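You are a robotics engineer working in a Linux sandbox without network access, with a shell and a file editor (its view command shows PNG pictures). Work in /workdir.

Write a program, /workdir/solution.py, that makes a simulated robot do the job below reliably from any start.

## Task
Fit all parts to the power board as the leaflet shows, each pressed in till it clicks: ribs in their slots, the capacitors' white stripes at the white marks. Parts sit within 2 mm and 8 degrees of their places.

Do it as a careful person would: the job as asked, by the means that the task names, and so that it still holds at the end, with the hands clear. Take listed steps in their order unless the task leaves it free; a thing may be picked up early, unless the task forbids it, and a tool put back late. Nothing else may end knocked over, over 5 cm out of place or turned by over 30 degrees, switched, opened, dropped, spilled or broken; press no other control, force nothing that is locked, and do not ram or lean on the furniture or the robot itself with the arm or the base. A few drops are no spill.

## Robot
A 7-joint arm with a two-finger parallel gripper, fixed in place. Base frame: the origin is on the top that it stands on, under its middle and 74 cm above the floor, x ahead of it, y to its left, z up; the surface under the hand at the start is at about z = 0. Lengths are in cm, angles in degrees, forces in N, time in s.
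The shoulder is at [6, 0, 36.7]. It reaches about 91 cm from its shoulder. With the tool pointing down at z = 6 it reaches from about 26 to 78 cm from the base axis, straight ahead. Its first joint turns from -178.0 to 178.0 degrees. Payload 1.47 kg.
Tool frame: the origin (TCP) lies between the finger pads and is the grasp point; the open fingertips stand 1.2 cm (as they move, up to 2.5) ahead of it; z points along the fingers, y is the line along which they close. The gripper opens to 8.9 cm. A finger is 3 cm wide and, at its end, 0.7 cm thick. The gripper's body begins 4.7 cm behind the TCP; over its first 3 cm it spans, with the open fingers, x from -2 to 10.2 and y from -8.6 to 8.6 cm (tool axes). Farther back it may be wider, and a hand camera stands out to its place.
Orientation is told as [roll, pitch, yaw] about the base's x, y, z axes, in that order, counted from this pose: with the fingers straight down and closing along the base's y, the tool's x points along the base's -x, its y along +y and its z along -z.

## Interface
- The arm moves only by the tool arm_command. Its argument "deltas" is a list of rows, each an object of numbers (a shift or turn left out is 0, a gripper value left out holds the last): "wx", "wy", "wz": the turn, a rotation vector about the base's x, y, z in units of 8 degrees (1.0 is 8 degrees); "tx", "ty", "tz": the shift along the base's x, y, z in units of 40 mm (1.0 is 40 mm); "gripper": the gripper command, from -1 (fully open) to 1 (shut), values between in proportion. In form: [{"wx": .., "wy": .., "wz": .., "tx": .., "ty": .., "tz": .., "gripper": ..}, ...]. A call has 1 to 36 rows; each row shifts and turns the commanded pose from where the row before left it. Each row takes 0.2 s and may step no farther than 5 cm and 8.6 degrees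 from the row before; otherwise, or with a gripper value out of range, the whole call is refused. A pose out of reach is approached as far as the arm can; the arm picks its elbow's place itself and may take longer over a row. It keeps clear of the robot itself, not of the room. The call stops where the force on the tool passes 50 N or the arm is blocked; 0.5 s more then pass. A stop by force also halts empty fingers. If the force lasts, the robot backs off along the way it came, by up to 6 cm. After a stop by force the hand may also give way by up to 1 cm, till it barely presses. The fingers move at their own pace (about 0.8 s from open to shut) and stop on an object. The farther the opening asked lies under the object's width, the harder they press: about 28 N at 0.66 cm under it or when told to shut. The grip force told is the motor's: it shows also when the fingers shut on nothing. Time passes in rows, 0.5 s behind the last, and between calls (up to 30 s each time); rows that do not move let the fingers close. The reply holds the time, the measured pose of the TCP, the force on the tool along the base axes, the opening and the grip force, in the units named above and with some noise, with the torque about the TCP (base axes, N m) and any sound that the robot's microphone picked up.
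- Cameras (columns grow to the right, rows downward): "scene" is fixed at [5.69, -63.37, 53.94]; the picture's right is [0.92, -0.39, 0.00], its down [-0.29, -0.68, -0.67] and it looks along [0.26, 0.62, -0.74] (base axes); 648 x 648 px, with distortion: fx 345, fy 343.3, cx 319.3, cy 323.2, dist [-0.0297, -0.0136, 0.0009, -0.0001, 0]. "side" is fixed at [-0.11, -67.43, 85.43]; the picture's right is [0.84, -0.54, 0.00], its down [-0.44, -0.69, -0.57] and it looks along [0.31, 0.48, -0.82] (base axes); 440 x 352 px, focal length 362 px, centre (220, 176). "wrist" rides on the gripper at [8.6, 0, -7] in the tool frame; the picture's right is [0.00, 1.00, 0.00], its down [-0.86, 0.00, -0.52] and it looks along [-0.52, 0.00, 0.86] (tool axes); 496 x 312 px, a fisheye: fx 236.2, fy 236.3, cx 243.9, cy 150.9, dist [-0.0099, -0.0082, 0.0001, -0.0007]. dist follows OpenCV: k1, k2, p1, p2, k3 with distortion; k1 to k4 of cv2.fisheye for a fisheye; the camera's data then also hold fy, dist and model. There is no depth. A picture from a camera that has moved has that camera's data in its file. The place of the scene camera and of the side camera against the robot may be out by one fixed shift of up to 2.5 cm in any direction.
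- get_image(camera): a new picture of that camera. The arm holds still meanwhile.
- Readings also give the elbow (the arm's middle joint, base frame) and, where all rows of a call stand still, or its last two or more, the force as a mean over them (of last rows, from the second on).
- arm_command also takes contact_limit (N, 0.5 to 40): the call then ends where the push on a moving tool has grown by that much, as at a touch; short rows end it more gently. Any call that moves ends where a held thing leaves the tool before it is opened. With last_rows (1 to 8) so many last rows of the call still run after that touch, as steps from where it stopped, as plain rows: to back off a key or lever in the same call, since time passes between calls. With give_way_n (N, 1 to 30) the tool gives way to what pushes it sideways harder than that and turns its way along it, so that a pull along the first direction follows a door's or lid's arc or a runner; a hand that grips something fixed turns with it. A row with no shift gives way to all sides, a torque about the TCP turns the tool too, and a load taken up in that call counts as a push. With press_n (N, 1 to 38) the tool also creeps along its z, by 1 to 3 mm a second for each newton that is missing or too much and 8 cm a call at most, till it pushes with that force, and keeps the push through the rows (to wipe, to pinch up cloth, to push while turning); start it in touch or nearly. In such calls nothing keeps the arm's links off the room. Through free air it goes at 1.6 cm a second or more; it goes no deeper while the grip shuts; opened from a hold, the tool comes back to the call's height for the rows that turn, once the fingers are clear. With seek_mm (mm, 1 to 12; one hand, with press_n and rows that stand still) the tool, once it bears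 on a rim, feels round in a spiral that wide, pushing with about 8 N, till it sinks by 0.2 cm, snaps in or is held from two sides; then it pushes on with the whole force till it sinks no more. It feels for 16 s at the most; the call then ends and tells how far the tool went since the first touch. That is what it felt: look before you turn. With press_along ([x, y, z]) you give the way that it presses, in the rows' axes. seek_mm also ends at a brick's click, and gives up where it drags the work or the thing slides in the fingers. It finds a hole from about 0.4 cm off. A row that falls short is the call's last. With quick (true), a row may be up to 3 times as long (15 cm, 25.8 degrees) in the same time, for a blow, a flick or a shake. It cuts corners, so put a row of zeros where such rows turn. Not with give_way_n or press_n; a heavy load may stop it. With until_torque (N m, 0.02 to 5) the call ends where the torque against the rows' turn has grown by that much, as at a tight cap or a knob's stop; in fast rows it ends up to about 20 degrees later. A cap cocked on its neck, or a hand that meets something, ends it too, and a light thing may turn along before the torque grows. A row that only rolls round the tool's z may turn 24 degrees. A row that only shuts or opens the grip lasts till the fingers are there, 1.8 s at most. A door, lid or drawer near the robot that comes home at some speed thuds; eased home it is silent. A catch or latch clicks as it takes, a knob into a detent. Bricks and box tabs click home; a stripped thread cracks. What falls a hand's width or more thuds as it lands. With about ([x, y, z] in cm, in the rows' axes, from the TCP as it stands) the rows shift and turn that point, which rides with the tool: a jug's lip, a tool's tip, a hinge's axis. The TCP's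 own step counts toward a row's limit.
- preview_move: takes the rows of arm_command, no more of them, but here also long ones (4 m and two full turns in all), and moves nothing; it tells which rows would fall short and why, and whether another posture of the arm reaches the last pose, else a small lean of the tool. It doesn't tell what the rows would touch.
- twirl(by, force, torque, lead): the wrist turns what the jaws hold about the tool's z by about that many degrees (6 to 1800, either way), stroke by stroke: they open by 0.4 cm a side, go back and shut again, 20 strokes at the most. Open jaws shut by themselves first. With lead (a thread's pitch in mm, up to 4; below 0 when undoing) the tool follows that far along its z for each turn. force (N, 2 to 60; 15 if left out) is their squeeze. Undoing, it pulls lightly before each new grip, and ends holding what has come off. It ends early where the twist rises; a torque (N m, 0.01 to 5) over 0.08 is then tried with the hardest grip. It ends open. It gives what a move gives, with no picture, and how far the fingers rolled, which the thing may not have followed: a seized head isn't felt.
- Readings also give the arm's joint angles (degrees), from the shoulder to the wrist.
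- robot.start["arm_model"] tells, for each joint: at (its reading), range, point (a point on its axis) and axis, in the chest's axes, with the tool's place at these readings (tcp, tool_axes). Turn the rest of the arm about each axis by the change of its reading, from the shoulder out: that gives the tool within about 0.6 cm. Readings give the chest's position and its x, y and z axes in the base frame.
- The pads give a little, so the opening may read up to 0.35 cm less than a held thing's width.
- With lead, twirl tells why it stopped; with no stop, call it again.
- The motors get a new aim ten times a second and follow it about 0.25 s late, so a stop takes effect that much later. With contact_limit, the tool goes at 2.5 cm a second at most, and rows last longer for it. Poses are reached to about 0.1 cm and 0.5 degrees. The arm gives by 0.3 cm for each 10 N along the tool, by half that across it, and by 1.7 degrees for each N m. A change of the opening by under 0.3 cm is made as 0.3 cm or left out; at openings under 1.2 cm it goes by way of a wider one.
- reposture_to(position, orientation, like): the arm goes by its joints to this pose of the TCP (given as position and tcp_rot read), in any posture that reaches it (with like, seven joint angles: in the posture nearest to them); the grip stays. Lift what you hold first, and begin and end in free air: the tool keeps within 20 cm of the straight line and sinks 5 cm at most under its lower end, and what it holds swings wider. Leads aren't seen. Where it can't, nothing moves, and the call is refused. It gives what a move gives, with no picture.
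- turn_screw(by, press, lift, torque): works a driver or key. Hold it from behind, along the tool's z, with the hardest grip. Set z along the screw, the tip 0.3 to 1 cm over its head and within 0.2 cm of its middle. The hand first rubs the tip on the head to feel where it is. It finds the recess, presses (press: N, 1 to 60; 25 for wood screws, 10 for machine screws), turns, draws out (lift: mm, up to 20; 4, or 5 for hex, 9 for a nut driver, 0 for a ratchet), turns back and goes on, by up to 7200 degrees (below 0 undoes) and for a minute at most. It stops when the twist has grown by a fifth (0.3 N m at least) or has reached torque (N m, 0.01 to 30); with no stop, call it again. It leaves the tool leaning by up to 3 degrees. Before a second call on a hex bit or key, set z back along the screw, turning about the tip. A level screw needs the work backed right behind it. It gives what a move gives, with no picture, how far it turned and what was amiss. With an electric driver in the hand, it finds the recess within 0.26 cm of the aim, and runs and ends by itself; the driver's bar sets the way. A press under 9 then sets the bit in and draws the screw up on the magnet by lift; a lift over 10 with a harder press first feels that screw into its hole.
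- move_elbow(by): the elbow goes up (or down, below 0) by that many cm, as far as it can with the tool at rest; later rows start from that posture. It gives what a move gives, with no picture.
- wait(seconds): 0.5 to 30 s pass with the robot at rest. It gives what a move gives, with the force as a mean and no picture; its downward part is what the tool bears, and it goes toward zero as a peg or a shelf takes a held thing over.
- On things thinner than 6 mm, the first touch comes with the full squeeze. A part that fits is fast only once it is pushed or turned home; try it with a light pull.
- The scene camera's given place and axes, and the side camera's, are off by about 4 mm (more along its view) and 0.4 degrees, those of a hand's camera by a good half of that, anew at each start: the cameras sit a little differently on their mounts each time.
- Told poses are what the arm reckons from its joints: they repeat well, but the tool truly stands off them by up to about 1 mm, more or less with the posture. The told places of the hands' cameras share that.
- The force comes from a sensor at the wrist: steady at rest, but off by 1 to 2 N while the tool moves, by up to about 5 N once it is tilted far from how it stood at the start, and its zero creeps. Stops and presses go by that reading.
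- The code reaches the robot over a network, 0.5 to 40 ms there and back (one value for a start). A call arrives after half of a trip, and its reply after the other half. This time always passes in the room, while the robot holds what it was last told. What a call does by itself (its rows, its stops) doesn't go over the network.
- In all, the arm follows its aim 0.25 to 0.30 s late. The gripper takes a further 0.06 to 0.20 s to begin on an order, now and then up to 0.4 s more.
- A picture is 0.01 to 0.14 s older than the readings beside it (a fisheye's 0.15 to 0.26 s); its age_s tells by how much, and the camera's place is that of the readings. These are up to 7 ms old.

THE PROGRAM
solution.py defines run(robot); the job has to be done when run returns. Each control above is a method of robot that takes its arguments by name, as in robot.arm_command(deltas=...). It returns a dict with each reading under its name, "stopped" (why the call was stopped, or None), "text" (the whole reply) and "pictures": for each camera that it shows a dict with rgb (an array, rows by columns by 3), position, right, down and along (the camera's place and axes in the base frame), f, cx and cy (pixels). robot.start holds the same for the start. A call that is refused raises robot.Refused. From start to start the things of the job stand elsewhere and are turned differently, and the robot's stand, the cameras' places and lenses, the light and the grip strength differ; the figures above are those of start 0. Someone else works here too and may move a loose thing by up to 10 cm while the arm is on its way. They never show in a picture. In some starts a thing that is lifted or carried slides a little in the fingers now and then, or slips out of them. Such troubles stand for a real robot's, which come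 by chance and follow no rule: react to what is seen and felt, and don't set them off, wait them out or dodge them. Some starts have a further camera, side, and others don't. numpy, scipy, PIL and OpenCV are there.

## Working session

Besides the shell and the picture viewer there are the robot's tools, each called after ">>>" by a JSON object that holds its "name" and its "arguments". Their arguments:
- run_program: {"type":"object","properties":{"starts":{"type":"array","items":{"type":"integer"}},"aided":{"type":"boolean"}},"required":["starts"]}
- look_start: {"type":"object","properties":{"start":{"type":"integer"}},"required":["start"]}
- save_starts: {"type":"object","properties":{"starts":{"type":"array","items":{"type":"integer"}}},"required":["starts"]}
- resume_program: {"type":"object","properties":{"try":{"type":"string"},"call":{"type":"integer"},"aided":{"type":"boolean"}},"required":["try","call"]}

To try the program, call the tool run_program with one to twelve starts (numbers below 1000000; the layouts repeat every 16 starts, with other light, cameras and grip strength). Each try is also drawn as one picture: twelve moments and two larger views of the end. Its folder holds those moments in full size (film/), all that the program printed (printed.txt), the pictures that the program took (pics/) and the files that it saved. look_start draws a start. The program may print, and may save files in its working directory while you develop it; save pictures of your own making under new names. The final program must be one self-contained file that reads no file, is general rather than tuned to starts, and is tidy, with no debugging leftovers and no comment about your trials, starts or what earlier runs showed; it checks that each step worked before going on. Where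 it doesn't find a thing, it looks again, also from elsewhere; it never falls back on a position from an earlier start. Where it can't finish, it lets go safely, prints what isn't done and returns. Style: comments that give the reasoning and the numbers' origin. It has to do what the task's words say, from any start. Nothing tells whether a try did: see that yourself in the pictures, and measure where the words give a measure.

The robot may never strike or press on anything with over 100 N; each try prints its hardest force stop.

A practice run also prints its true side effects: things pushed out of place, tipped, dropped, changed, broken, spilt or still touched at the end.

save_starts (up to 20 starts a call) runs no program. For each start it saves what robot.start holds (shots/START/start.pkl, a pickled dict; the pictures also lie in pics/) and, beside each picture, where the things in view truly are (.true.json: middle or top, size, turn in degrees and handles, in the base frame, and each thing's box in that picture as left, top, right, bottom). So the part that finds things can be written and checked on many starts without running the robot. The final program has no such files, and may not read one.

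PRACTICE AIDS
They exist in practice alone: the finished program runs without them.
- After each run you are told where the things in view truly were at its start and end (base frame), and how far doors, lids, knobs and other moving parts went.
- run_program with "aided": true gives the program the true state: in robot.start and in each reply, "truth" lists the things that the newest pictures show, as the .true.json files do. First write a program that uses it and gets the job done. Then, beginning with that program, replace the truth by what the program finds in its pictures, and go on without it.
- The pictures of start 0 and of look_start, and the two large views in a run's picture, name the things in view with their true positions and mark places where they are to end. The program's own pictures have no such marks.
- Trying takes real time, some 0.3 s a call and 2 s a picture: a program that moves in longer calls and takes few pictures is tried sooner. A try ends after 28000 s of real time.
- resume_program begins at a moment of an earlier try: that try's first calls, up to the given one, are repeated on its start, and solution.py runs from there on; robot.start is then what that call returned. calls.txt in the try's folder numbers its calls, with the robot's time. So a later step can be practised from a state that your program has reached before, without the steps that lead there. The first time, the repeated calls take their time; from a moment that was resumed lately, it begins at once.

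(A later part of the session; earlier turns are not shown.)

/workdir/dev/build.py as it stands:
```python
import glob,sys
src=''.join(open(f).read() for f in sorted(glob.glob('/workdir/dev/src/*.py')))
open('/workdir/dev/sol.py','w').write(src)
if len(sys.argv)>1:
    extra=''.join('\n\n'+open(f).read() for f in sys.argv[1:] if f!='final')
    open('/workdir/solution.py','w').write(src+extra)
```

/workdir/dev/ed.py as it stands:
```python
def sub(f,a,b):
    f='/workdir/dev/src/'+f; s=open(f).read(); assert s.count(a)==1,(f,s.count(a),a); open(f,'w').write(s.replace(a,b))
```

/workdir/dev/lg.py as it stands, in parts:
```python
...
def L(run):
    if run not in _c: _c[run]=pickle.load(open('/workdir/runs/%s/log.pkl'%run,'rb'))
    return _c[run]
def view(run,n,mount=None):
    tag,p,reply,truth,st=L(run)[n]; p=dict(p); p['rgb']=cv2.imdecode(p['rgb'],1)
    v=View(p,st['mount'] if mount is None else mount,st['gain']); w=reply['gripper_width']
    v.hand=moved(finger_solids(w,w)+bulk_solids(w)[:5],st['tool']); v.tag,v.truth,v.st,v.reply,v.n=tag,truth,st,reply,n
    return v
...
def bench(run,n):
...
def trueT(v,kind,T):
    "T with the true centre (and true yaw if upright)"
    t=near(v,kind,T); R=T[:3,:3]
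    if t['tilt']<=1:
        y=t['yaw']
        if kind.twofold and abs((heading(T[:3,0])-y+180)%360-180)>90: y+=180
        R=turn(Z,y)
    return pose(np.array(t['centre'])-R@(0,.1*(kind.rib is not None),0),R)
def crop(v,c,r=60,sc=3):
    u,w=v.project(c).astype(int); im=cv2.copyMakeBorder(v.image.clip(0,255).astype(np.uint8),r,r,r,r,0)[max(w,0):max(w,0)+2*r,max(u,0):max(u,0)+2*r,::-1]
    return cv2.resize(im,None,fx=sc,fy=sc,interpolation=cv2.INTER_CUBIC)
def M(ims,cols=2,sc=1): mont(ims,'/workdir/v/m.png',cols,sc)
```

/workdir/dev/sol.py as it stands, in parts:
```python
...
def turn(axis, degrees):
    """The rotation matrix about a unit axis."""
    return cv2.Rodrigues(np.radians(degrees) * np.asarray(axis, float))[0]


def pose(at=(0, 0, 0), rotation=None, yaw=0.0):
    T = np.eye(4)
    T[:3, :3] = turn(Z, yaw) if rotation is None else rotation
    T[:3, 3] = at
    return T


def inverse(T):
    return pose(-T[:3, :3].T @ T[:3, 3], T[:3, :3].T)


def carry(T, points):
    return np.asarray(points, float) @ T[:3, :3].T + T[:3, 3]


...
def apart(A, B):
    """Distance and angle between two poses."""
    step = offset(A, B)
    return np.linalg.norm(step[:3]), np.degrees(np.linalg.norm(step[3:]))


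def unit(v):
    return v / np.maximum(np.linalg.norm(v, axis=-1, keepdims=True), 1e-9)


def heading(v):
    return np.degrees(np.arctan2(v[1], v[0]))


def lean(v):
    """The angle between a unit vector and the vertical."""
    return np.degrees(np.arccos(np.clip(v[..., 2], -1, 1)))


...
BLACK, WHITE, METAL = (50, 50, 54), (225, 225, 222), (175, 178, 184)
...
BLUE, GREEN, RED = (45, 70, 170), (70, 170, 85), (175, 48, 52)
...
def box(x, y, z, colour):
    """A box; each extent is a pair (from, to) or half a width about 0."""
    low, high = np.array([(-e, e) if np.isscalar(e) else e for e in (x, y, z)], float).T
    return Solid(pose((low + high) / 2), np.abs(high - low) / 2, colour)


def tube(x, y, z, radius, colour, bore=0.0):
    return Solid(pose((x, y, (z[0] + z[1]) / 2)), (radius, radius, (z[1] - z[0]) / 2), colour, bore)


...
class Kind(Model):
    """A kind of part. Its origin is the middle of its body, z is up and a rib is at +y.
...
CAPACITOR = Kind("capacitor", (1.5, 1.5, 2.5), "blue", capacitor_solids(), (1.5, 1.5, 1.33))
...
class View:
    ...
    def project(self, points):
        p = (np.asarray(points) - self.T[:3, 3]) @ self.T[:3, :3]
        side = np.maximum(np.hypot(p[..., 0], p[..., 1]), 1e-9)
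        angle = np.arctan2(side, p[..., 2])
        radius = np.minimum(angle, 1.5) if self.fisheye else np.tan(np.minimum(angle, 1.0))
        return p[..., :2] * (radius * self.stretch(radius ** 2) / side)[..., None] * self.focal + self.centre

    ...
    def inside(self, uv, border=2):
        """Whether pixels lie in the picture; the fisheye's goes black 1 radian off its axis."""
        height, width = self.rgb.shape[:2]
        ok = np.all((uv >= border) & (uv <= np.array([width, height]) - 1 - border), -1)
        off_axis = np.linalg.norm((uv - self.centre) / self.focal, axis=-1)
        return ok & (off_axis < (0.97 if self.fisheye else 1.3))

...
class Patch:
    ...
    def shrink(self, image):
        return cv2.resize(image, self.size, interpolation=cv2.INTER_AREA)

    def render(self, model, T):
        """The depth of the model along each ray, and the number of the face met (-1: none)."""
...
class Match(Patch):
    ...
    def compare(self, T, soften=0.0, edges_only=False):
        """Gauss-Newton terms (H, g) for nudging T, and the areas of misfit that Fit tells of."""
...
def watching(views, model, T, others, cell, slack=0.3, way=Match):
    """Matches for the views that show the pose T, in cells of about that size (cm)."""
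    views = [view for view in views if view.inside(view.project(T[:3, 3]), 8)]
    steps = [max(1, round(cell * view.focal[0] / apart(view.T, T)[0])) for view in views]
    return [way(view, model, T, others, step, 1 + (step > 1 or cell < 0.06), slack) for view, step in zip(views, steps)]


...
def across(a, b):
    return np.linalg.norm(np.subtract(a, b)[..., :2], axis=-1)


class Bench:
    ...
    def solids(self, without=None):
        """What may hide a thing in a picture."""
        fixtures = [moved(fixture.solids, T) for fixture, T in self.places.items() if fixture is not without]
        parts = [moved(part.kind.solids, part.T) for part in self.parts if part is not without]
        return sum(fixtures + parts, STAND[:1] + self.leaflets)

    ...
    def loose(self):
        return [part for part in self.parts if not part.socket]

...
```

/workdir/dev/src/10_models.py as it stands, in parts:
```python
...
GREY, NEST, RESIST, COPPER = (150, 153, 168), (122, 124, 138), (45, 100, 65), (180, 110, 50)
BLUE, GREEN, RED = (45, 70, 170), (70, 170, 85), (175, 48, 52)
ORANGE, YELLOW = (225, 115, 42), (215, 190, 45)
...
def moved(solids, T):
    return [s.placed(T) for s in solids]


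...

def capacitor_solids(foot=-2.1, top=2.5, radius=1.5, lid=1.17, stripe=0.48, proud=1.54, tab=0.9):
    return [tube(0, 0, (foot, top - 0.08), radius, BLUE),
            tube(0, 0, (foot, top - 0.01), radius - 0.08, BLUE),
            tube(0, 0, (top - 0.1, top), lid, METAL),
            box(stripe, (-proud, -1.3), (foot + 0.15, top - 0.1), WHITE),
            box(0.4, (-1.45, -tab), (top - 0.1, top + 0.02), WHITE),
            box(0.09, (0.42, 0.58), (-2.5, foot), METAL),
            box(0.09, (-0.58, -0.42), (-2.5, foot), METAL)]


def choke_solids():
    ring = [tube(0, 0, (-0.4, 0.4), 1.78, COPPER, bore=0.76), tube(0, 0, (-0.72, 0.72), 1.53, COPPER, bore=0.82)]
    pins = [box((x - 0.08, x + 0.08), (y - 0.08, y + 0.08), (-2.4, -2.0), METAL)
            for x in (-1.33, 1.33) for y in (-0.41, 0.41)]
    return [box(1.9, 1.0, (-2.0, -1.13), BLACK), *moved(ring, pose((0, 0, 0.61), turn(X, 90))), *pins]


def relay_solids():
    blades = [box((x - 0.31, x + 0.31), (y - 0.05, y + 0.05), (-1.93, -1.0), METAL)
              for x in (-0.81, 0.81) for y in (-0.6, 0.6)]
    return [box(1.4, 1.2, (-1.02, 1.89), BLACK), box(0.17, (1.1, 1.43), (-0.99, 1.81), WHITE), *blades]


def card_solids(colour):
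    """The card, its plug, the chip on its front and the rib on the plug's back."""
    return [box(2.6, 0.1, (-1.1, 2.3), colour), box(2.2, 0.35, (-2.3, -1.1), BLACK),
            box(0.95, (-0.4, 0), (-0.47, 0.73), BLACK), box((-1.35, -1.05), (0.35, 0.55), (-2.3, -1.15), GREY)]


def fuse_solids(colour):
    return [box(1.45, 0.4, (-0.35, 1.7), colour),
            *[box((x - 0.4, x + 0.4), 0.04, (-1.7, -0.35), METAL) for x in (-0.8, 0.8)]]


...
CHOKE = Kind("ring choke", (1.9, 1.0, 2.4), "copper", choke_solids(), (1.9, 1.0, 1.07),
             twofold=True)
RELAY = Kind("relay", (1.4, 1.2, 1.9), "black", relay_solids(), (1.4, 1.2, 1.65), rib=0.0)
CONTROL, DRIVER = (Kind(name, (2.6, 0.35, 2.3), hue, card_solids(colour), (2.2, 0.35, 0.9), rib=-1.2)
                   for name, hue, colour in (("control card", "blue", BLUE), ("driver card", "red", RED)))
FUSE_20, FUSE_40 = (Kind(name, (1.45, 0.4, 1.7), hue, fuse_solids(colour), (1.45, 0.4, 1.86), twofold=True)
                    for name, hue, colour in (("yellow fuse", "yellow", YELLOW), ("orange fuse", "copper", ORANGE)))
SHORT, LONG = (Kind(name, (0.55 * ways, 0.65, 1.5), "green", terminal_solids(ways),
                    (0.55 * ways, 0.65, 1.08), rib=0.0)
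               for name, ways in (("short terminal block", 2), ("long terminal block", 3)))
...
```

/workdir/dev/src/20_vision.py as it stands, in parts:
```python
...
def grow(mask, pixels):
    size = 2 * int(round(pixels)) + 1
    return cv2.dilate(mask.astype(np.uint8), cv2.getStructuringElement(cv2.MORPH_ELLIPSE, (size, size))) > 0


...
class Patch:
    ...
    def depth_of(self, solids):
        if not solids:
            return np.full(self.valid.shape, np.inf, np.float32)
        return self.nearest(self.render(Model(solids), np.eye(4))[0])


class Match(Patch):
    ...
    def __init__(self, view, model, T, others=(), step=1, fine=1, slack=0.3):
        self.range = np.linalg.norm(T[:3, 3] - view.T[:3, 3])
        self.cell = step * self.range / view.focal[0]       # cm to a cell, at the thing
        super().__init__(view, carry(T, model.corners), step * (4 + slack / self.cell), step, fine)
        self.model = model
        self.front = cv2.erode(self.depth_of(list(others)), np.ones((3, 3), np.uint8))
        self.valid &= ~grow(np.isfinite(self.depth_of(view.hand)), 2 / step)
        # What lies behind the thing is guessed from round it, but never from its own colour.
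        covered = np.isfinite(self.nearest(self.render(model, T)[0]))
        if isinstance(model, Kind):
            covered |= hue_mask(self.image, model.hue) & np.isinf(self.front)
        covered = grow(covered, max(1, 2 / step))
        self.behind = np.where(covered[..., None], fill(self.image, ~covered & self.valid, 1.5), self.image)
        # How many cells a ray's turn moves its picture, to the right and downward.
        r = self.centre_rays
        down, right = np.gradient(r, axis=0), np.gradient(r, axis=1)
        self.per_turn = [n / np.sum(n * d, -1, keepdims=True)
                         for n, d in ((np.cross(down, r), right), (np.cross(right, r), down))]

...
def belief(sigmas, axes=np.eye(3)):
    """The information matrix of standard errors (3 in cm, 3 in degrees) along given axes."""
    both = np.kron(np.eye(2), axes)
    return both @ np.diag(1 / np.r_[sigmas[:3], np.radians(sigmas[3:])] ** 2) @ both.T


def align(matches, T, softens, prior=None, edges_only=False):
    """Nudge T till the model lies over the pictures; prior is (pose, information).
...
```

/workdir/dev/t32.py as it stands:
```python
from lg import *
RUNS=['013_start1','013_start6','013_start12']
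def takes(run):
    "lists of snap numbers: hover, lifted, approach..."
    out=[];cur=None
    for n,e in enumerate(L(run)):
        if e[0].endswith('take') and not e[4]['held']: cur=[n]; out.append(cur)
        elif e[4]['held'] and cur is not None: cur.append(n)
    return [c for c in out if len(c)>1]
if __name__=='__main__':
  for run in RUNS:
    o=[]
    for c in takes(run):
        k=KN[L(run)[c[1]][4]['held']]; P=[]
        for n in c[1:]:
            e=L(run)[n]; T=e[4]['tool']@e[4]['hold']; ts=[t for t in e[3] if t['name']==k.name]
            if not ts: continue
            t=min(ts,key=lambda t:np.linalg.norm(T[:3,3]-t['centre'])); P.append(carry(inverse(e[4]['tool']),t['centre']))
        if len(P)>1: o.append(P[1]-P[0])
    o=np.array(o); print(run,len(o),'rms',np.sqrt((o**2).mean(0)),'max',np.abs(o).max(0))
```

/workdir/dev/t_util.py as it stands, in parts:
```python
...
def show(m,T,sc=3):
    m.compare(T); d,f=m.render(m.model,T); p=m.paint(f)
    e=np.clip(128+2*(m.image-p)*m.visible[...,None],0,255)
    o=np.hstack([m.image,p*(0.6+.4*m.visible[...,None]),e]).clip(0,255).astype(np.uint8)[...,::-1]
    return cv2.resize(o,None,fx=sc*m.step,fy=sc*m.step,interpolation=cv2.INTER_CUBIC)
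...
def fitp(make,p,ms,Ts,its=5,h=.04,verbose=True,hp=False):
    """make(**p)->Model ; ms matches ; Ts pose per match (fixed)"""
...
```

```bash
cd /workdir/dev; python3 - <<'EOF'
from ed import sub
sub('20_vision.py','''        self.front = cv2.erode(self.depth_of(list(others)), np.ones((3, 3), np.uint8))
        self.valid &= ~grow(np.isfinite(self.depth_of(view.hand)), 2 / step)
''','''        hand = self.depth_of(view.hand)         # the fingers may also be behind what they hold
        self.front = cv2.erode(np.minimum(self.depth_of(list(others)), hand), np.ones((3, 3), np.uint8))
        self.valid &= ~grow(hand < self.range - 4, 2 / step)
''')
EOF
python3 build.py >/dev/null; cat > t33.py <<'EOF'
from t32 import *
def cases(kind,held=None,upright=True):
    for run in RUNS:
        for n,e in enumerate(L(run)):
            st=e[4]
            if st['held']==kind.name and held is not False: T=st['tool']@st['hold']; p=None
            elif not st['held'] and e[0].endswith('take') and held is not True:
                b=bench(run,n); p=min(b.loose(),key=lambda p:across(p.T[:3,3],carry(st['tool'],3*Z)))
                if p.kind is not kind: continue
                T=p.T
            else: continue
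            ts=[t for t in e[3] if t['name']==kind.name]
            if not ts: continue
            t=min(ts,key=lambda t:np.linalg.norm(T[:3,3]-t['centre']))
            if upright and t['tilt']>1: continue
            v=view(run,n)
            if p is None: b=bench(run,n)
            yield run,n,v,b.solids(without=p),trueT(v,kind,T)
def blue(im):
    r,g,b=np.moveaxis(im,-1,0); return (b-r)/(b+r+20)
if __name__=='__main__':
  ims=[];R=[]
  for run,n,v,oth,T in cases(CAPACITOR):
    o=[]
    for way in (Match,Outline):
      for y0 in(-6,6):
        T0=T@pose(yaw=y0); ms=watching([v],CAPACITOR,T0,oth,.05,.4,way)
        f=align(ms,T0,(1,1,.5,0,0,0,0,0),(T0,belief([1,1,1,.02,.02,50],T0[:3,:3])))
        o.append((heading(f.T[:3,0])-heading(T[:3,0])+180)%360-180)
    R.append(o); az=heading(carry(inverse(T),v.T[:3,3]))+90
    print(run[9:],n,'H' if v.st['held'] else '-','az%4.0f'%((az+180)%360-180),np.round(o,1))
    c=crop(v,carry(T,2.5*Z),36,2); cv2.putText(c,'%s %d'%(run[9:],n),(2,12),0,.4,(0,255,255)); ims.append(c)
  print(np.sqrt(np.mean(np.square(R),0))); M(ims[:40],10)
EOF
python3 t33.py
```

```text
1 31 H az 153 [ -5.4   6.  -24.8 -15. ]
1 46 - az -74 [-2.4 -0.5 -3.  -1.4]
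1 47 H az -75 [-2.6  4.4  1.7  3.3]
1 48 H az -73 [-4.4  4.1 -0.9  1.1]
1 49 H az -73 [-4.9  3.2 -3.8 -2.4]
1 99 H az -95 [-3.5  8.1 -4.6  2.5]
1 104 - az -94 [-0.9  1.5 -5.5  2.8]
1 105 H az -93 [-12.3   5.4   0.6   1.3]
1 106 H az -92 [-4.   5.1 -2.9 -1.6]
1 107 H az -92 [-6.2  4.  -0.1  4.5]
1 165 H az  -3 [-2.4  2.4 -5.3  3.2]
1 169 - az 125 [-3.  -1.7  3.1  5.4]
1 170 H az 124 [-3.1 -0.1 -3.   1.2]
6 30 H az  31 [-6.9 -0.6  3.4  6.5]
6 37 H az  15 [1.5 5.  5.4 6.7]
6 44 H az-162 [-2.6  4.1 -8.   3.8]
6 48 - az-165 [-4.7 -2.  -8.8  2.9]
6 49 H az-165 [-2.4  1.5 -0.8 11.4]
6 50 H az-165 [-6.   5.7 -5.3  7.2]
6 51 H az-165 [-4.6  0.5 -5.1  9.8]
6 69 H az  91 [-12.3   7.5  -5.6   4.1]
6 95 H az -75 [ 3.4 11.7  6.9  9.2]
6 101 H az 101 [-12.  -11.4  -4.5   3.4]
6 103 H az  95 [-6.8 -8.  -4.7  3.5]
6 109 H az  92 [ -9.1   0.6 -16.6  -9. ]
6 110 H az  91 [-6.4  5.8 -9.1 -0.1]
6 152 H az  83 [-5.9  6.   3.8  4.1]
6 153 H az  82 [-5.8  6.2  2.9  3.3]
6 157 - az -88 [-2.5 -1.1 -1.6  3.6]
6 158 H az -89 [ 0.2  8.1 -0.5  0.4]
6 159 H az -90 [-3.2  6.  -0.5 -1.8]
6 167 H az  95 [ -6.9   5.8 -34.9  10.5]
6 173 H az -87 [-18.    0.4 -11.    0. ]
6 181 H az -75 [-0.1  5.4 10.6 12. ]
6 182 H az -74 [-1.6  3.3 -3.  -1.9]
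12 15 - az 104 [ 4.3  5.8 -4.3  3.6]
12 16 H az 105 [-6.2  5.4  8.  15.9]
12 19 H az 105 [-6.8 -7.3 -8.6  0.7]
12 34 - az  88 [ -2.    6.2 -10.9  -1. ]
12 35 H az  88 [-1.3 10.2 -4.  -1.8]
12 36 H az  87 [-10.   -1.1  -8.8  -4.6]
12 37 H az  87 [-7.8 -3.5 -6.   2.1]
12 52 H az-108 [ -4.    6.1 -12.2  -7.7]
12 64 - az  90 [-2.6  6.3 -9.6  3.3]
12 65 H az  89 [-6.4  5.8  0.8 -0.3]
12 66 H az  90 [-8.9  0.   3.8  4.4]
[6.288 5.451 8.868 5.906]
```

View /workdir/v/m.png

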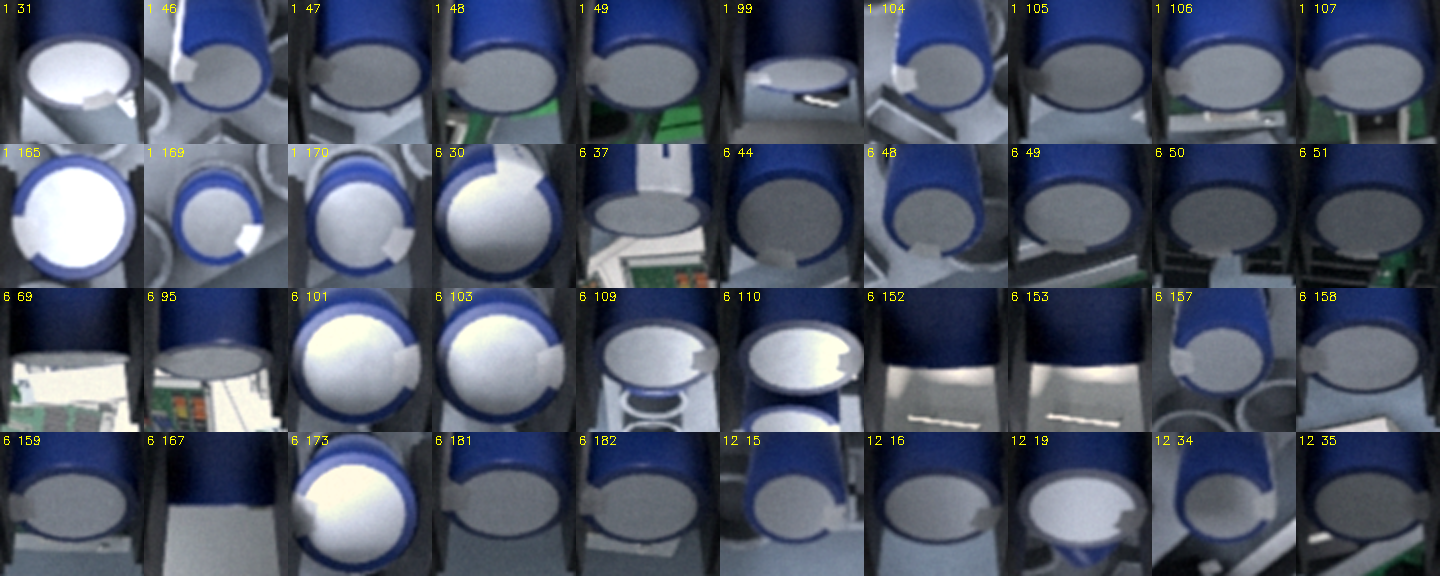

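```bash
cd /workdir/dev; cat > t34.py <<'EOF'
from t32 import *
for run in RUNS:
    for c in takes(run):
        e=L(run)[c[-1]]
        if e[4]['held']!='capacitor' or 'insert' not in e[0]: continue
        o=[]
        for n in c+[c[-1]+1,c[-1]+2,c[-1]+3]:
            e=L(run)[n]; st=e[4]
            if n==c[0]: T=st['tool']@pose(3*Z)
            elif n in c: T=st['tool']@st['hold']
            ts=[t for t in e[3] if t['name']=='capacitor']
            if not ts: continue
            t=min(ts,key=lambda t:across(T[:3,3],t['centre']))
            if across(T[:3,3],t['centre'])>3: continue
            o.append('%s%d/%d'%('' if n in c else 'after ',t['yaw'],t['tilt'])+('(%d)'%((t['yaw']-heading(st['tool'][:3,1])+180)%360-180) if n in c else ''))
        print(run,c,o)
EOF
python3 t34.py
```

```text
013_start1 [29, 30, 31, 32, 33] ['50/13(27)', '50/13(27)', '-138/1(28)', '-139/2(27)', '-138/2(27)', 'after -138/0', 'after -138/0', 'after -138/0']
013_start1 [46, 47, 48, 49] ['159/0(-105)', '160/1(-104)', '-135/1(-103)', '-135/1(-103)', 'after -135/1', 'after -135/1', 'after -135/1']
013_start1 [104, 105, 106, 107] ['178/0(-85)', '178/0(-85)', '-133/1(-85)', '-133/1(-84)', 'after -128/1', 'after -128/1', 'after -128/1']
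013_start1 [169, 170, 171, 172, 173, 174] ['77/0(63)', '77/1(63)', '-130/2(63)', '-127/3(63)', '-125/3(63)', '-124/3(63)', 'after -123/0', 'after -123/0', 'after -123/0']
013_start6 [48, 49, 50, 51] ['-134/0(-13)', '-134/0(-13)', '177/1(-13)', '176/1(-13)', 'after 176/0', 'after 176/0', 'after 176/0']
013_start6 [107, 108, 109, 110] ['-35/21(87)', '-35/22(87)', '178/1(87)', '-179/1(87)', 'after -179/3', 'after -179/3', 'after -179/3']
013_start6 [157, 158, 159] ['-115/0(-90)', '-115/0(-90)', '-178/1(-89)', 'after -180/0', 'after -180/0', 'after -180/0']
013_start6 [179, 180, 181, 182] ['156/7(-104)', '156/7(-104)', '-180/1(-104)', '178/1(-103)', 'after 178/1', 'after 178/1', 'after 178/1']
013_start12 [15, 16, 17, 18, 19] ['-20/0(73)', '-20/0(73)', '-3/2(74)', '-3/2(73)', '0/1(74)', 'after 0/0', 'after 0/0', 'after 0/0']
013_start12 [34, 35, 36, 37] ['133/0(92)', '133/0(92)', '-13/0(92)', '-12/0(92)', 'after -13/2', 'after -13/2', 'after -13/2']
013_start12 [50, 51, 52, 53] ['-90/12(-71)', '-90/11(-72)', '1/0(-72)', '1/2(-72)', 'after 1/3', 'after 1/3', 'after 1/3']
013_start12 [64, 65, 66] ['110/0(90)', '110/0(90)', '-4/1(89)', 'after -3/0', 'after -3/0', 'after -3/0']
```

```bash
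cd /workdir/dev; cat > t35.py <<'EOF'
from t33 import *
def allcases(kind,maxr=24,every=1):
    for run in RUNS:
        for n,e in enumerate(L(run)[:330]):
            if e[4]['held'] or not e[4]['places']: continue
            v=None
            for t in e[3]:
                if t['name']==kind.name and t['tilt']<=1 and np.linalg.norm(np.array(t['centre'])-e[1]['position'])<maxr:
                    if v is None: v=view(run,n); b=bench(run,n)
                    T=trueT(v,kind,pose(t['centre']))
                    if not v.inside(v.project(T[:3,3]),45): continue
                    b2=[p for p in b.parts if across(p.T[:3,3],T[:3,3])>1.5]; keep=b.parts; b.parts=b2; oth=b.solids(); b.parts=keep
                    yield run,n,v,oth,T
if __name__=='__main__':
  R=[];ims=[]
  for run,n,v,oth,T in allcases(CAPACITOR):
    c=carry(inverse(T),v.T[:3,3]); az=(heading(c)+90+180)%360-180; sl=lean(unit(c))
    if abs(az)>50 or sl<18: continue
    o=[]
    for y0 in(-6,6):
        T0=T@pose(yaw=y0); ms=watching([v],CAPACITOR,T0,oth,.05,.4)
        f=align(ms,T0,(1,1,.5,0,0,0,0,0),(T0,belief([1,1,1,.02,.02,50],T0[:3,:3])))
        o.append((heading(f.T[:3,0])-heading(T[:3,0])+180)%360-180)
    R.append([az,sl,*o])
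    if len(R)<26: print(run[9:],n,'az%4.0f sl%3.0f r%3.0f'%(az,sl,np.linalg.norm(c)),np.round(o,1),'sh %.2f'%f.share)
    if len(ims)<8: ims.append(show(ms[0],f.T,2))
  R=np.array(R); print(len(R),R[:,2:].mean(0),R[:,2:].std(0),np.polyfit(R[:,0],R[:,2:].mean(1),1)); M(ims,3,.8)
EOF
python3 t35.py
```

```text
1 103 az  41 sl 41 r 17 [4.1 4.1] sh 0.27
1 135 az   2 sl 49 r 24 [-1.7 -0.4] sh 0.48
1 155 az   2 sl 49 r 24 [-1.4 -1. ] sh 0.48
1 166 az -26 sl 38 r 17 [-3.2 -3.5] sh 0.31
1 200 az -16 sl 49 r 24 [-5.2 -5.1] sh 0.37
1 200 az   2 sl 49 r 24 [-1.6 -1.8] sh 0.51
1 210 az -37 sl 26 r 15 [-4.7 -4. ] sh 0.22
1 253 az -16 sl 49 r 24 [-5.6 -5.5] sh 0.37
1 253 az   2 sl 49 r 24 [-0.3  1.2] sh 0.52
1 271 az  22 sl 52 r 23 [2.7 3.6] sh 0.45
1 280 az  32 sl 32 r 14 [3.3 4.1] sh 0.33
1 282 az -25 sl 51 r 22 [-3.5 -3.2] sh 0.34
1 282 az -39 sl 54 r 23 [-10.5 -10.4] sh 0.43
1 283 az  36 sl 31 r 13 [4.1 4.6] sh 0.26
6 47 az   4 sl 52 r 17 [-1.9  2.7] sh 0.37
6 106 az -21 sl 46 r 13 [-5.5 -5.3] sh 0.27
6 131 az -20 sl 44 r 21 [-3.6 -3.5] sh 0.28
6 140 az  10 sl 49 r 16 [1.6 3.4] sh 0.37
6 156 az -14 sl 52 r 17 [-1.  -0.7] sh 0.34
6 194 az -20 sl 44 r 21 [-3.4 -3.5] sh 0.29
6 203 az  11 sl 49 r 16 [3.4 4.3] sh 0.39
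6 265 az -19 sl 44 r 22 [-3.2 -3. ] sh 0.30
6 267 az  45 sl 49 r 24 [6.1 6. ] sh 0.32
6 276 az -25 sl 37 r 16 [-0.9 -1.6] sh 0.33
6 278 az  31 sl 64 r 24 [-6.  6.] sh 1.00
34 [-1.764 -0.86 ] [3.888 4.215] [ 0.142 -0.606]
```

View /workdir/v/m.png

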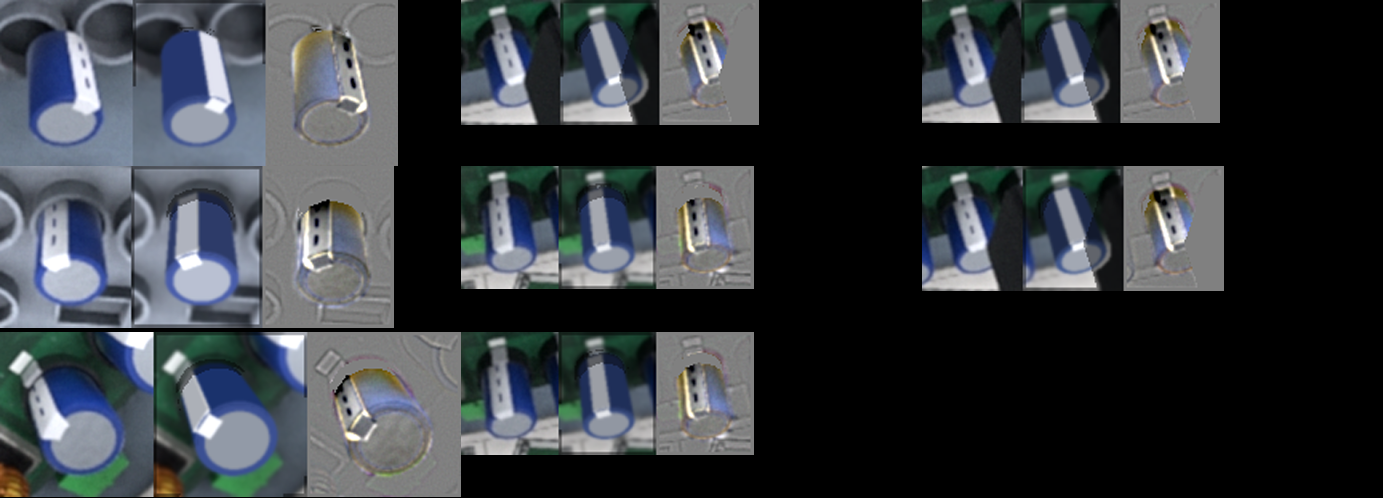

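```bash
cd /workdir/dev; cat > t36.py <<'EOF'
from t35 import *
def solids(foot=-2.1, top=2.5, radius=1.5, lid=1.17, stripe=0.52, proud=1.52, tab=0.9, tabw=.45, sfoot=-1.95, stop=2.4, bev=.08,dz=.3,dp=1.3,dl=.3):
    return [tube(0, 0, (foot, top - bev), radius, BLUE), tube(0, 0, (foot, top - 0.01), radius - bev, BLUE), tube(0, 0, (top - 0.1, top), lid, METAL),
            box(stripe, (-proud, -1.3), (sfoot, stop), WHITE), box(tabw, (-1.45, -tab), (top - 0.1, top + 0.02), WHITE),
            *[box(.08,(-proud-.01,-1.4),(dz+k*dp-dl,dz+k*dp+dl),BLACK) for k in(-1,0,1)],
            box(0.09, (0.42, 0.58), (-2.5, foot), METAL), box(0.09, (-0.58, -0.42), (-2.5, foot), METAL)]
def make(**p):
    k=Kind("capacitor",(1.5,1.5,2.5),"blue",solids(**p),(1.5,1.5,1.33)); sol.CAPACITOR=k; return k
C=[]
for run,n,v,oth,T in allcases(CAPACITOR,19):
    c=carry(inverse(T),v.T[:3,3]); az=(heading(c)+90+180)%360-180; sl=lean(unit(c))
    if abs(az)<100 and sl>18: C.append((v,oth,T,az))
print(len(C)); C=C[:26]
p=dict(radius=1.5,lid=1.17,stripe=.52,proud=1.52,tab=.9,tabw=.45,stop=2.4,dz=.3,dp=1.3,dl=.3)
for r in range(3):
    k=make(**p); ms=[];Ts=[];E=[]
    for v,oth,T,az in C:
        m=watching([v],k,T,oth,.05,.4)[0]; s=unit(T[:3,3]-v.T[:3,3])
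        P=belief([1,1,1,.02,.02,.02]); P[:3,:3]+=1e6*np.outer(s,s)
        f=align([m],T,(1,.5,0,0),(T,P)); ms.append(m); Ts.append(f.T)
        g=align([m],f.T,(1,.5,0,0,0),(T,belief([1,1,1,.02,.02,50])))
        E.append([az,(heading(g.T[:3,0])-heading(T[:3,0])+180)%360-180,(g.T[:3,3]-T[:3,3])@s])
    E=np.array(E); e=E[np.abs(E[:,0])<50]; print(np.polyfit(e[:,0],e[:,1],1),e[:,1].std(),'depth',E[:,2].mean(),E[:,2].std())
    if r<2: p=fitp(make,p,ms,Ts,its=3)
M([show(m,T,2) for m,T in list(zip(ms,Ts))[:9]],3,.8)
EOF
python3 t36.py
```

```text
42
[ 0.07  -0.129] 2.1596239509053814 depth 0.27651562055038675 0.14952969131417698
0.0664 {'radius': 1.46, 'lid': 1.15, 'stripe': 0.524, 'proud': 1.5, 'tab': 0.854, 'tabw': 0.474, 'stop': 2.458, 'dz': 0.245, 'dp': 1.18, 'dl': 0.297} last step 0.016
[0.037 0.185] 1.2772928457293238 depth 0.03654671099242965 0.12718605665708055
0.0643 {'radius': 1.462, 'lid': 1.152, 'stripe': 0.533, 'proud': 1.482, 'tab': 0.847, 'tabw': 0.47, 'stop': 2.471, 'dz': 0.232, 'dp': 1.178, 'dl': 0.283} last step 0.011
[0.032 0.135] 1.1792663621470716 depth 0.01727844926713207 0.12085737701465853
```

View /workdir/v/m.png

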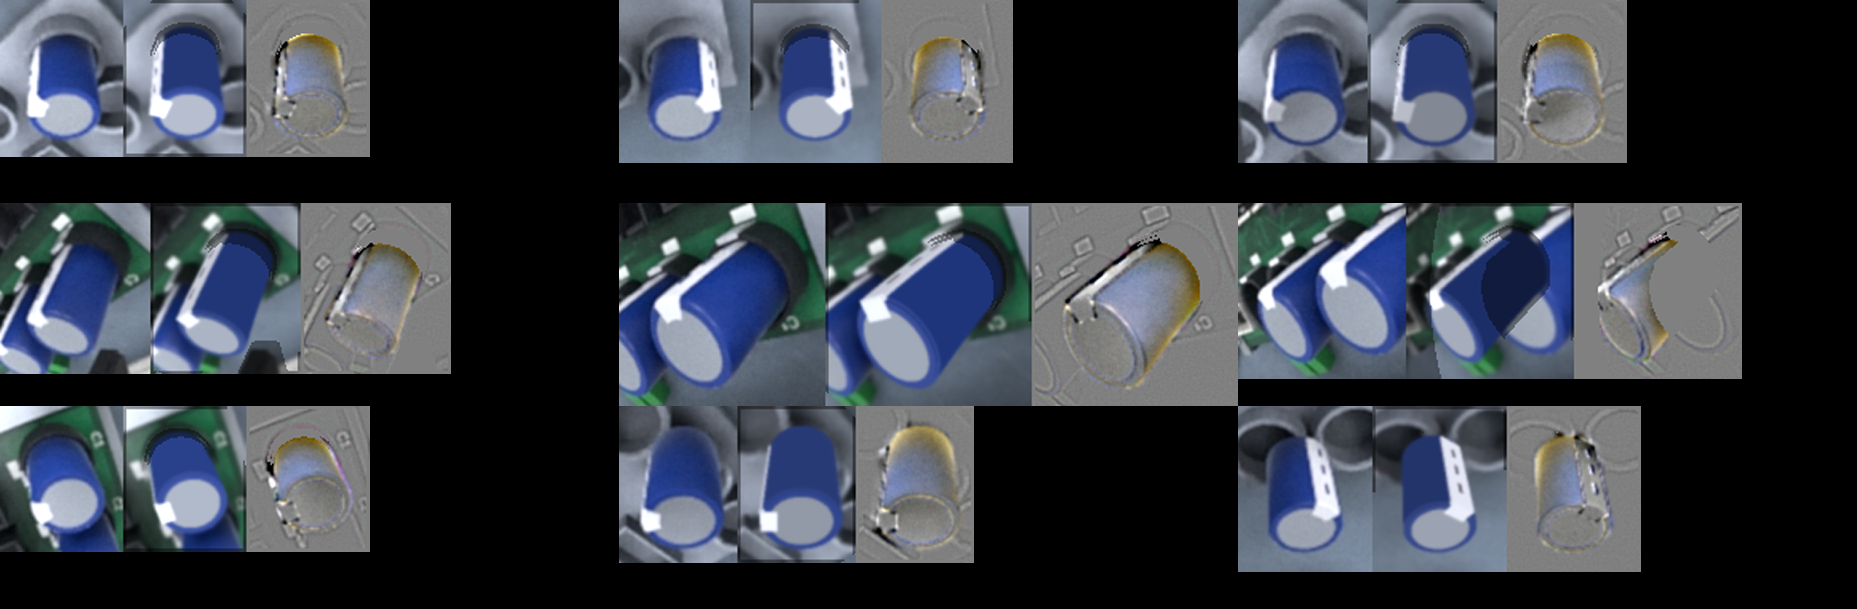

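```bash
cd /workdir/dev; python3 - <<'EOF'
from ed import sub
import re
s=open('src/10_models.py').read()
a=s.index('def capacitor_solids'); b=s.index('def choke_solids')
s=s[:a]+'''def capacitor_solids():
    """The sleeve, the lid, the stripe with its tab over the rim and three dashes, and two pins."""
    return [tube(0, 0, (-2.1, 2.42), 1.46, BLUE), tube(0, 0, (-2.1, 2.49), 1.38, BLUE), tube(0, 0, (2.4, 2.5), 1.15, METAL),
            box(0.53, (-1.48, -1.3), (-1.95, 2.47), WHITE), box(0.47, (-1.45, -0.85), (2.4, 2.52), WHITE),
            *[box(0.08, (-1.49, -1.4), (z - 0.28, z + 0.28), BLACK) for z in (-0.95, 0.23, 1.41)],
            *[box(0.09, (y - 0.08, y + 0.08), (-2.5, -2.1), METAL) for y in (-0.5, 0.5)]]


'''+s[b:]
open('src/10_models.py','w').write(s)
EOF
python3 build.py >/dev/null; cat > t37.py <<'EOF'
from t35 import *
import random
def known(kind,maxr=19):
    out=[]
    for run in RUNS:
        for n,e in enumerate(L(run)[:470]):
            st=e[4]
            if not st['places']: continue
            Ts=[T for nm,T,sure,so in st['parts'] if nm==kind.name and sure]+([st['tool']@st['hold']] if st['held']==kind.name else [])
            for T in Ts:
                ts=[t for t in e[3] if t['name']==kind.name and np.linalg.norm(T[:3,3]-t['centre'])<1.2]
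                if ts and np.linalg.norm(T[:3,3]-e[1]['position'])<maxr and abs(lean(T[:3,2])-ts[0]['tilt'])<3.5: out.append((run,n,T))
    random.seed(1); random.shuffle(out); C=[]
    for run,n,T in out:
        v=view(run,n)
        if not v.inside(v.project(T[:3,3]),45): continue
        b=bench(run,n); b.parts=[p for p in b.parts if across(p.T[:3,3],T[:3,3])>1.2 or apart(p.T,T)[0]>1.2]; T=trueT(v,kind,T)
        m=watching([v],kind,T,b.solids(),.05,.4)[0]; m.compare(T); d,f=m.render(kind,T); on=m.shrink(np.float32(f>=0))>.5
        if (on&m.visible).sum()>.5*on.sum(): C.append((v,b.solids(),T))
        if len(C)>=30: break
    return C
def calib(kind,mk,p,rounds=2):
    C=known(kind)
    def make(**q): return Kind(kind.name,kind.half,kind.hue,mk(**q),(*kind.foot,kind.depth),kind.rib,kind.twofold)
    for r in range(rounds+1):
        k=make(**p); ms=[];Ts=[];E=[]
        for v,oth,T in C:
            m=watching([v],k,T,oth,.05,.4)[0]; s=unit(T[:3,3]-v.T[:3,3])
            P=belief([1,1,1,.2,.2,.2]); P[:3,:3]+=1e6*np.outer(s,s)
            f=align([m],T,(1,.5,0,0),(T,P)); ms.append(m); Ts.append(f.T)
            g=align([m],f.T,(1,.5,0,0,0),(T,belief([1,1,1,.02,.02,.02]))); E.append([(g.T[:3,3]-T[:3,3])@s,g.share])
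        E=np.array(E); print(kind.name,len(C),'depth %.2f +- %.2f share %.2f'%(np.median(E[:,0]),E[:,0].std(),E[:,1].mean()))
        if r<rounds: p=fitp(make,p,ms,Ts,its=3,verbose=r==rounds-1)
    return [show(m,T,2) for m,T in list(zip(ms,Ts))[:4]]
def term(ways):
    def f(dx=0,y=.65,z0=-1.5,z1=1.5,rib=.16,proud=.85,rt=1.25,rb=-1.5,screw=.3,hole=0.,hw=.28,hh=.3,pitch=1.1):
        s=[box(.55*ways+dx,y,(z0,z1),GREEN),box(rib,(y,proud),(rb,rt),GREEN)]
        for x in pitch*(np.arange(ways)-(ways-1)/2): s+=[tube(x,0,(1.4,z1+.02),screw,METAL),box((x-hw,x+hw),(-y-.01,-.5),(hole-hh,hole+hh),BLACK)]
        return s
    return f
def choke(R1=1.78,h1=.4,b1=.76,R2=1.53,h2=.72,b2=.82,z=.61,bx=1.9,by=1.,z0=-2.,z1=-1.13):
    ring=[tube(0,0,(-h1,h1),R1,COPPER,bore=b1),tube(0,0,(-h2,h2),R2,COPPER,bore=b2)]
    return [box(bx,by,(z0,z1),BLACK),*moved(ring,pose((0,0,z),turn(X,90))),*choke_solids()[3:]]
def relay(x=1.4,y=1.2,z0=-1.02,z1=1.89,rw=.17,rp=1.43,r0=-.99,r1=1.81): return [box(x,y,(z0,z1),BLACK),box(rw,(1.1,rp),(r0,r1),WHITE),*relay_solids()[2:]]
def fuse(x=1.45,y=.4,z0=-.35,z1=1.7): return [box(x,y,(z0,z1),ORANGE),*fuse_solids(ORANGE)[1:]]
def card(x=2.6,y=.1,z1=2.3,px=2.2,py=.35,pz=-1.1): return [box(x,y,(pz,z1),RED),box(px,py,(-2.3,pz),BLACK),*card_solids(RED)[2:]]
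import inspect
def dflt(f): return {k:v.default for k,v in inspect.signature(f).parameters.items()}
if __name__=='__main__':
    ims=[]
    for k,f in((SHORT,term(2)),(LONG,term(3)),(CHOKE,choke),(RELAY,relay),(FUSE_40,fuse),(DRIVER,card)): ims+=calib(k,f,dflt(f))
    M(ims,4,.65)
EOF
time python3 t37.py
```

```text
short terminal block 30 depth 0.33 +- 0.45 share 0.25
short terminal block 30 depth 0.32 +- 0.31 share 0.24
0.0506 {'dx': 0.025, 'y': 0.612, 'z0': -1.452, 'z1': 1.491, 'rib': 0.163, 'proud': 0.863, 'rt': 1.308, 'rb': -1.398, 'screw': 0.257, 'hole': 0.215, 'hw': 0.253, 'hh': 0.115, 'pitch': 0.977} last step 0.017
short terminal block 30 depth 0.28 +- 0.28 share 0.24Traceback (most recent call last):
  File "/workdir/dev/t37.py", line 51, in <module>
    for k,f in((SHORT,term(2)),(LONG,term(3)),(CHOKE,choke),(RELAY,relay),(FUSE_40,fuse),(DRIVER,card)): ims+=calib(k,f,dflt(f))
                                                                                                              ~~~~~^^^^^^^^^^^^^
  File "/workdir/dev/t37.py", line 32, in calib
    E=np.array(E); print(kind.name,len(C),'depth %.2f +- %.2f share %.2f'%(np.median(E[:,0]),E[:,0].std(),E[:,1].mean()))
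                                                                                     ~^^^^^
IndexError: too many indices for array: array is 1-dimensional, but 2 were indexed

real	0m20.186s
user	0m19.759s
sys	0m0.356s
```

View /workdir/v/m.png

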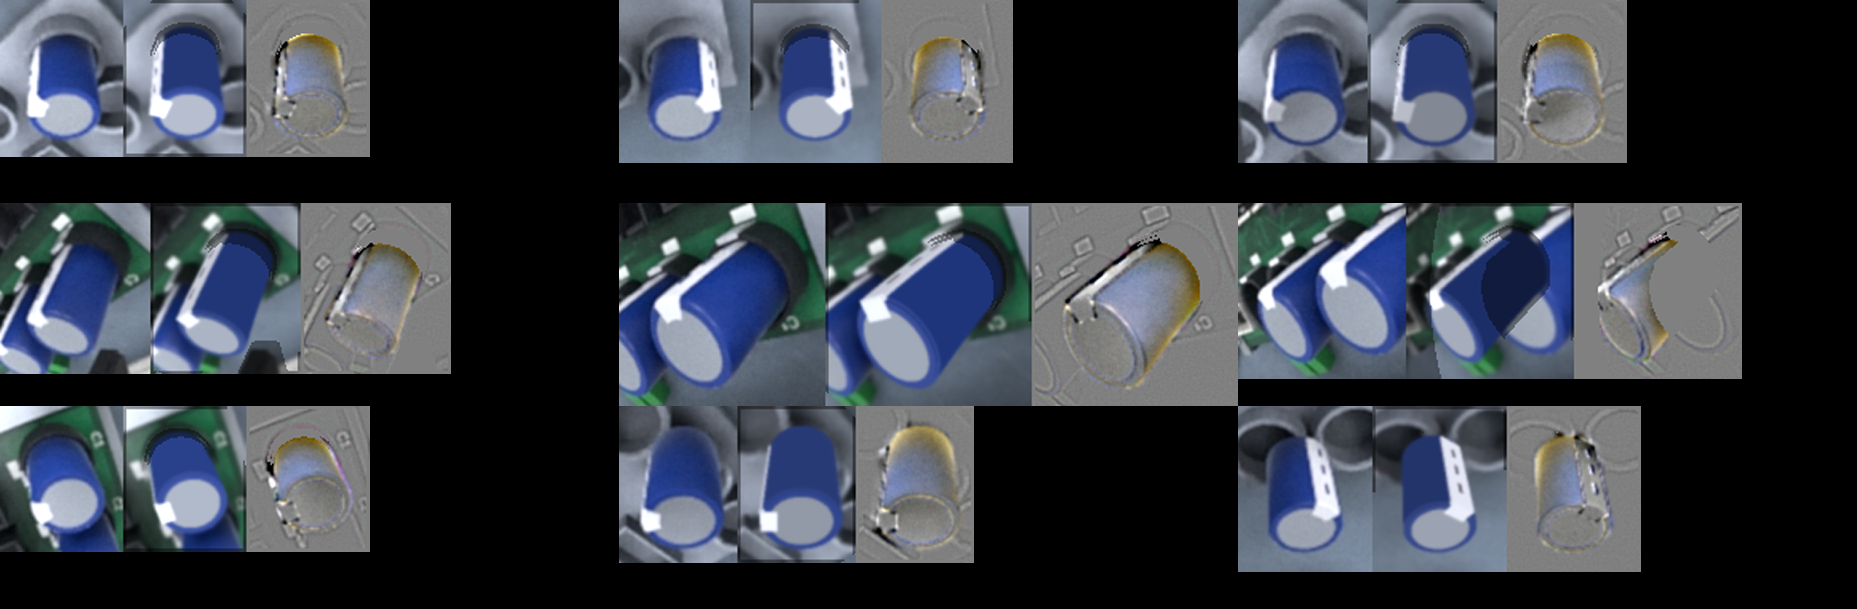

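```bash
cd /workdir/dev; cut -c1-140 ../runs/013_start6/printed.txt | sed -n '401,425p' | grep -v "took w"; cat > t38.py <<'EOF'
from t37 import *
ims=[];seen=[]
for kind in(SHORT,LONG):
  for run in RUNS:
    for n,e in enumerate(L(run)[:464]):
        for t in e[3]:
            if t['name']==kind.name and np.linalg.norm(np.array(t['centre'])-e[1]['position'])<18.5:
                d=unit(np.array(t['centre'])-e[1]['position']); key=(run,kind.name,t['tilt']//20,t['yaw']//20,tuple(np.round(d*2.5)))
                v=view(run,n)
                if key in seen or not v.inside(v.project(t['centre']),40): continue
                seen.append(key); c=crop(v,t['centre'],40,1.7); cv2.putText(c,'%s %d'%(run[9:],n),(2,12),0,.4,(0,255,255)); ims.append(c)
print(len(ims)); M(ims[:27],9)
EOF
python3 t38.py
```

```text
2215   hold #306 sh 0.32 e 0.75 d [-0.09  0.06  0.08 -0.04] ERR[-0.24 -0.29 -0.9 ] tilt 0/4 yaw 1
2218   let go at [ 49.03 -16.49   0.91] f [ 1. -0. -0.]
2221 TAKE short terminal block at [ 49. -16.   2.] cost 1.6 w 2.2 mg 0.60 lean 0->1 board FINAL
2230   hover #307 sh 0.29 e 0.73 moved [ 0.27  0.57 -0.01] ERR[-0.09  0.16 -0.01] tilt 0/0 yaw 2
short terminal block: the short terminal block isn't where it was
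2313 SURVEY #327 mount [ 0.29 -0.32  0.26][-0.9 -1.   0.6] ['[ 35.9  -34.16   0.  ][  0.3  -0.2 179.2]', '[ 59.53 -32.59  -0.  ][  0.    0. 
2342 EXAMINE [  4. -56.   1.] #327-330 long  ERR[ 0.06  0.02 -0.37] tilt 89/90 yaw -1 []
2359 EXAMINE [ 29. -30.   5.] #331-333  []
2372 EXAMINE [ 49. -16.   2.] #334-336 short ERR[-0.12  0.11 -0.14] tilt 0/0 yaw -5 []
2372 TAKE short terminal block at [ 49. -16.   1.] cost 1.8 w 2.2 mg 0.60 lean 0->0 board FINAL
2379   hover #337 sh 0.21 e 0.70 moved [-0.04 -0.01 -0.19] ERR[-0.16  0.1  -0.33] tilt 2/0 yaw -3
2386   hold #338 sh 0.20 e 0.75 d [-0.44  0.42 -0.6  -0.01] ERR[ 0.13  0.36 -0.71] tilt 2/0 yaw -1
2394   hold #339 sh 0.40 e 0.82 d [-0.18  0.16  3.42 -0.02] ERR[ 0.14 -0.44 -0.93] tilt 3/1 yaw -1
2394   socket d [ 0.02 -0.06] e 0.54
2397   press 8 f [0. 2. 5.] off [0.03 0.01 0.28]   
2399   press 19 f [-0.  2. 18.] off [ 0.04 -0.    0.26]   
2401   hold #340 sh 0.27 e 0.88 d [-0.45  0.29 -5.05 -0.06] ERR[ 0.1  -0.88 -1.11] tilt 6/2 yaw -1
2401   let go at [ 33.6  -29.88   3.88] f [1. 0. 3.]
2408   press 12 f [-0.  1. 10.] off [ 33.84 -29.85   8.97]   
2410   press 24 f [-2.  2. 22.] off [ 33.75 -29.93   8.89]   
2412   press 32 f [-0.  1. 30.] off [ 33.76 -30.15   8.86]   
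2414   press 38 f [ 0. -1. 36.] off [ 33.77 -30.38   8.82]   
short terminal block: it didn't click
2505 SURVEY #360 mount [ 0.  -0.2  0.1][-0.6 -0.5  0.2] ['[ 36.01 -34.14   0.  ][  0.4  -0.2 179.8]', '[ 59.54 -32.61  -0.  ][  0.    0.  17
39
```

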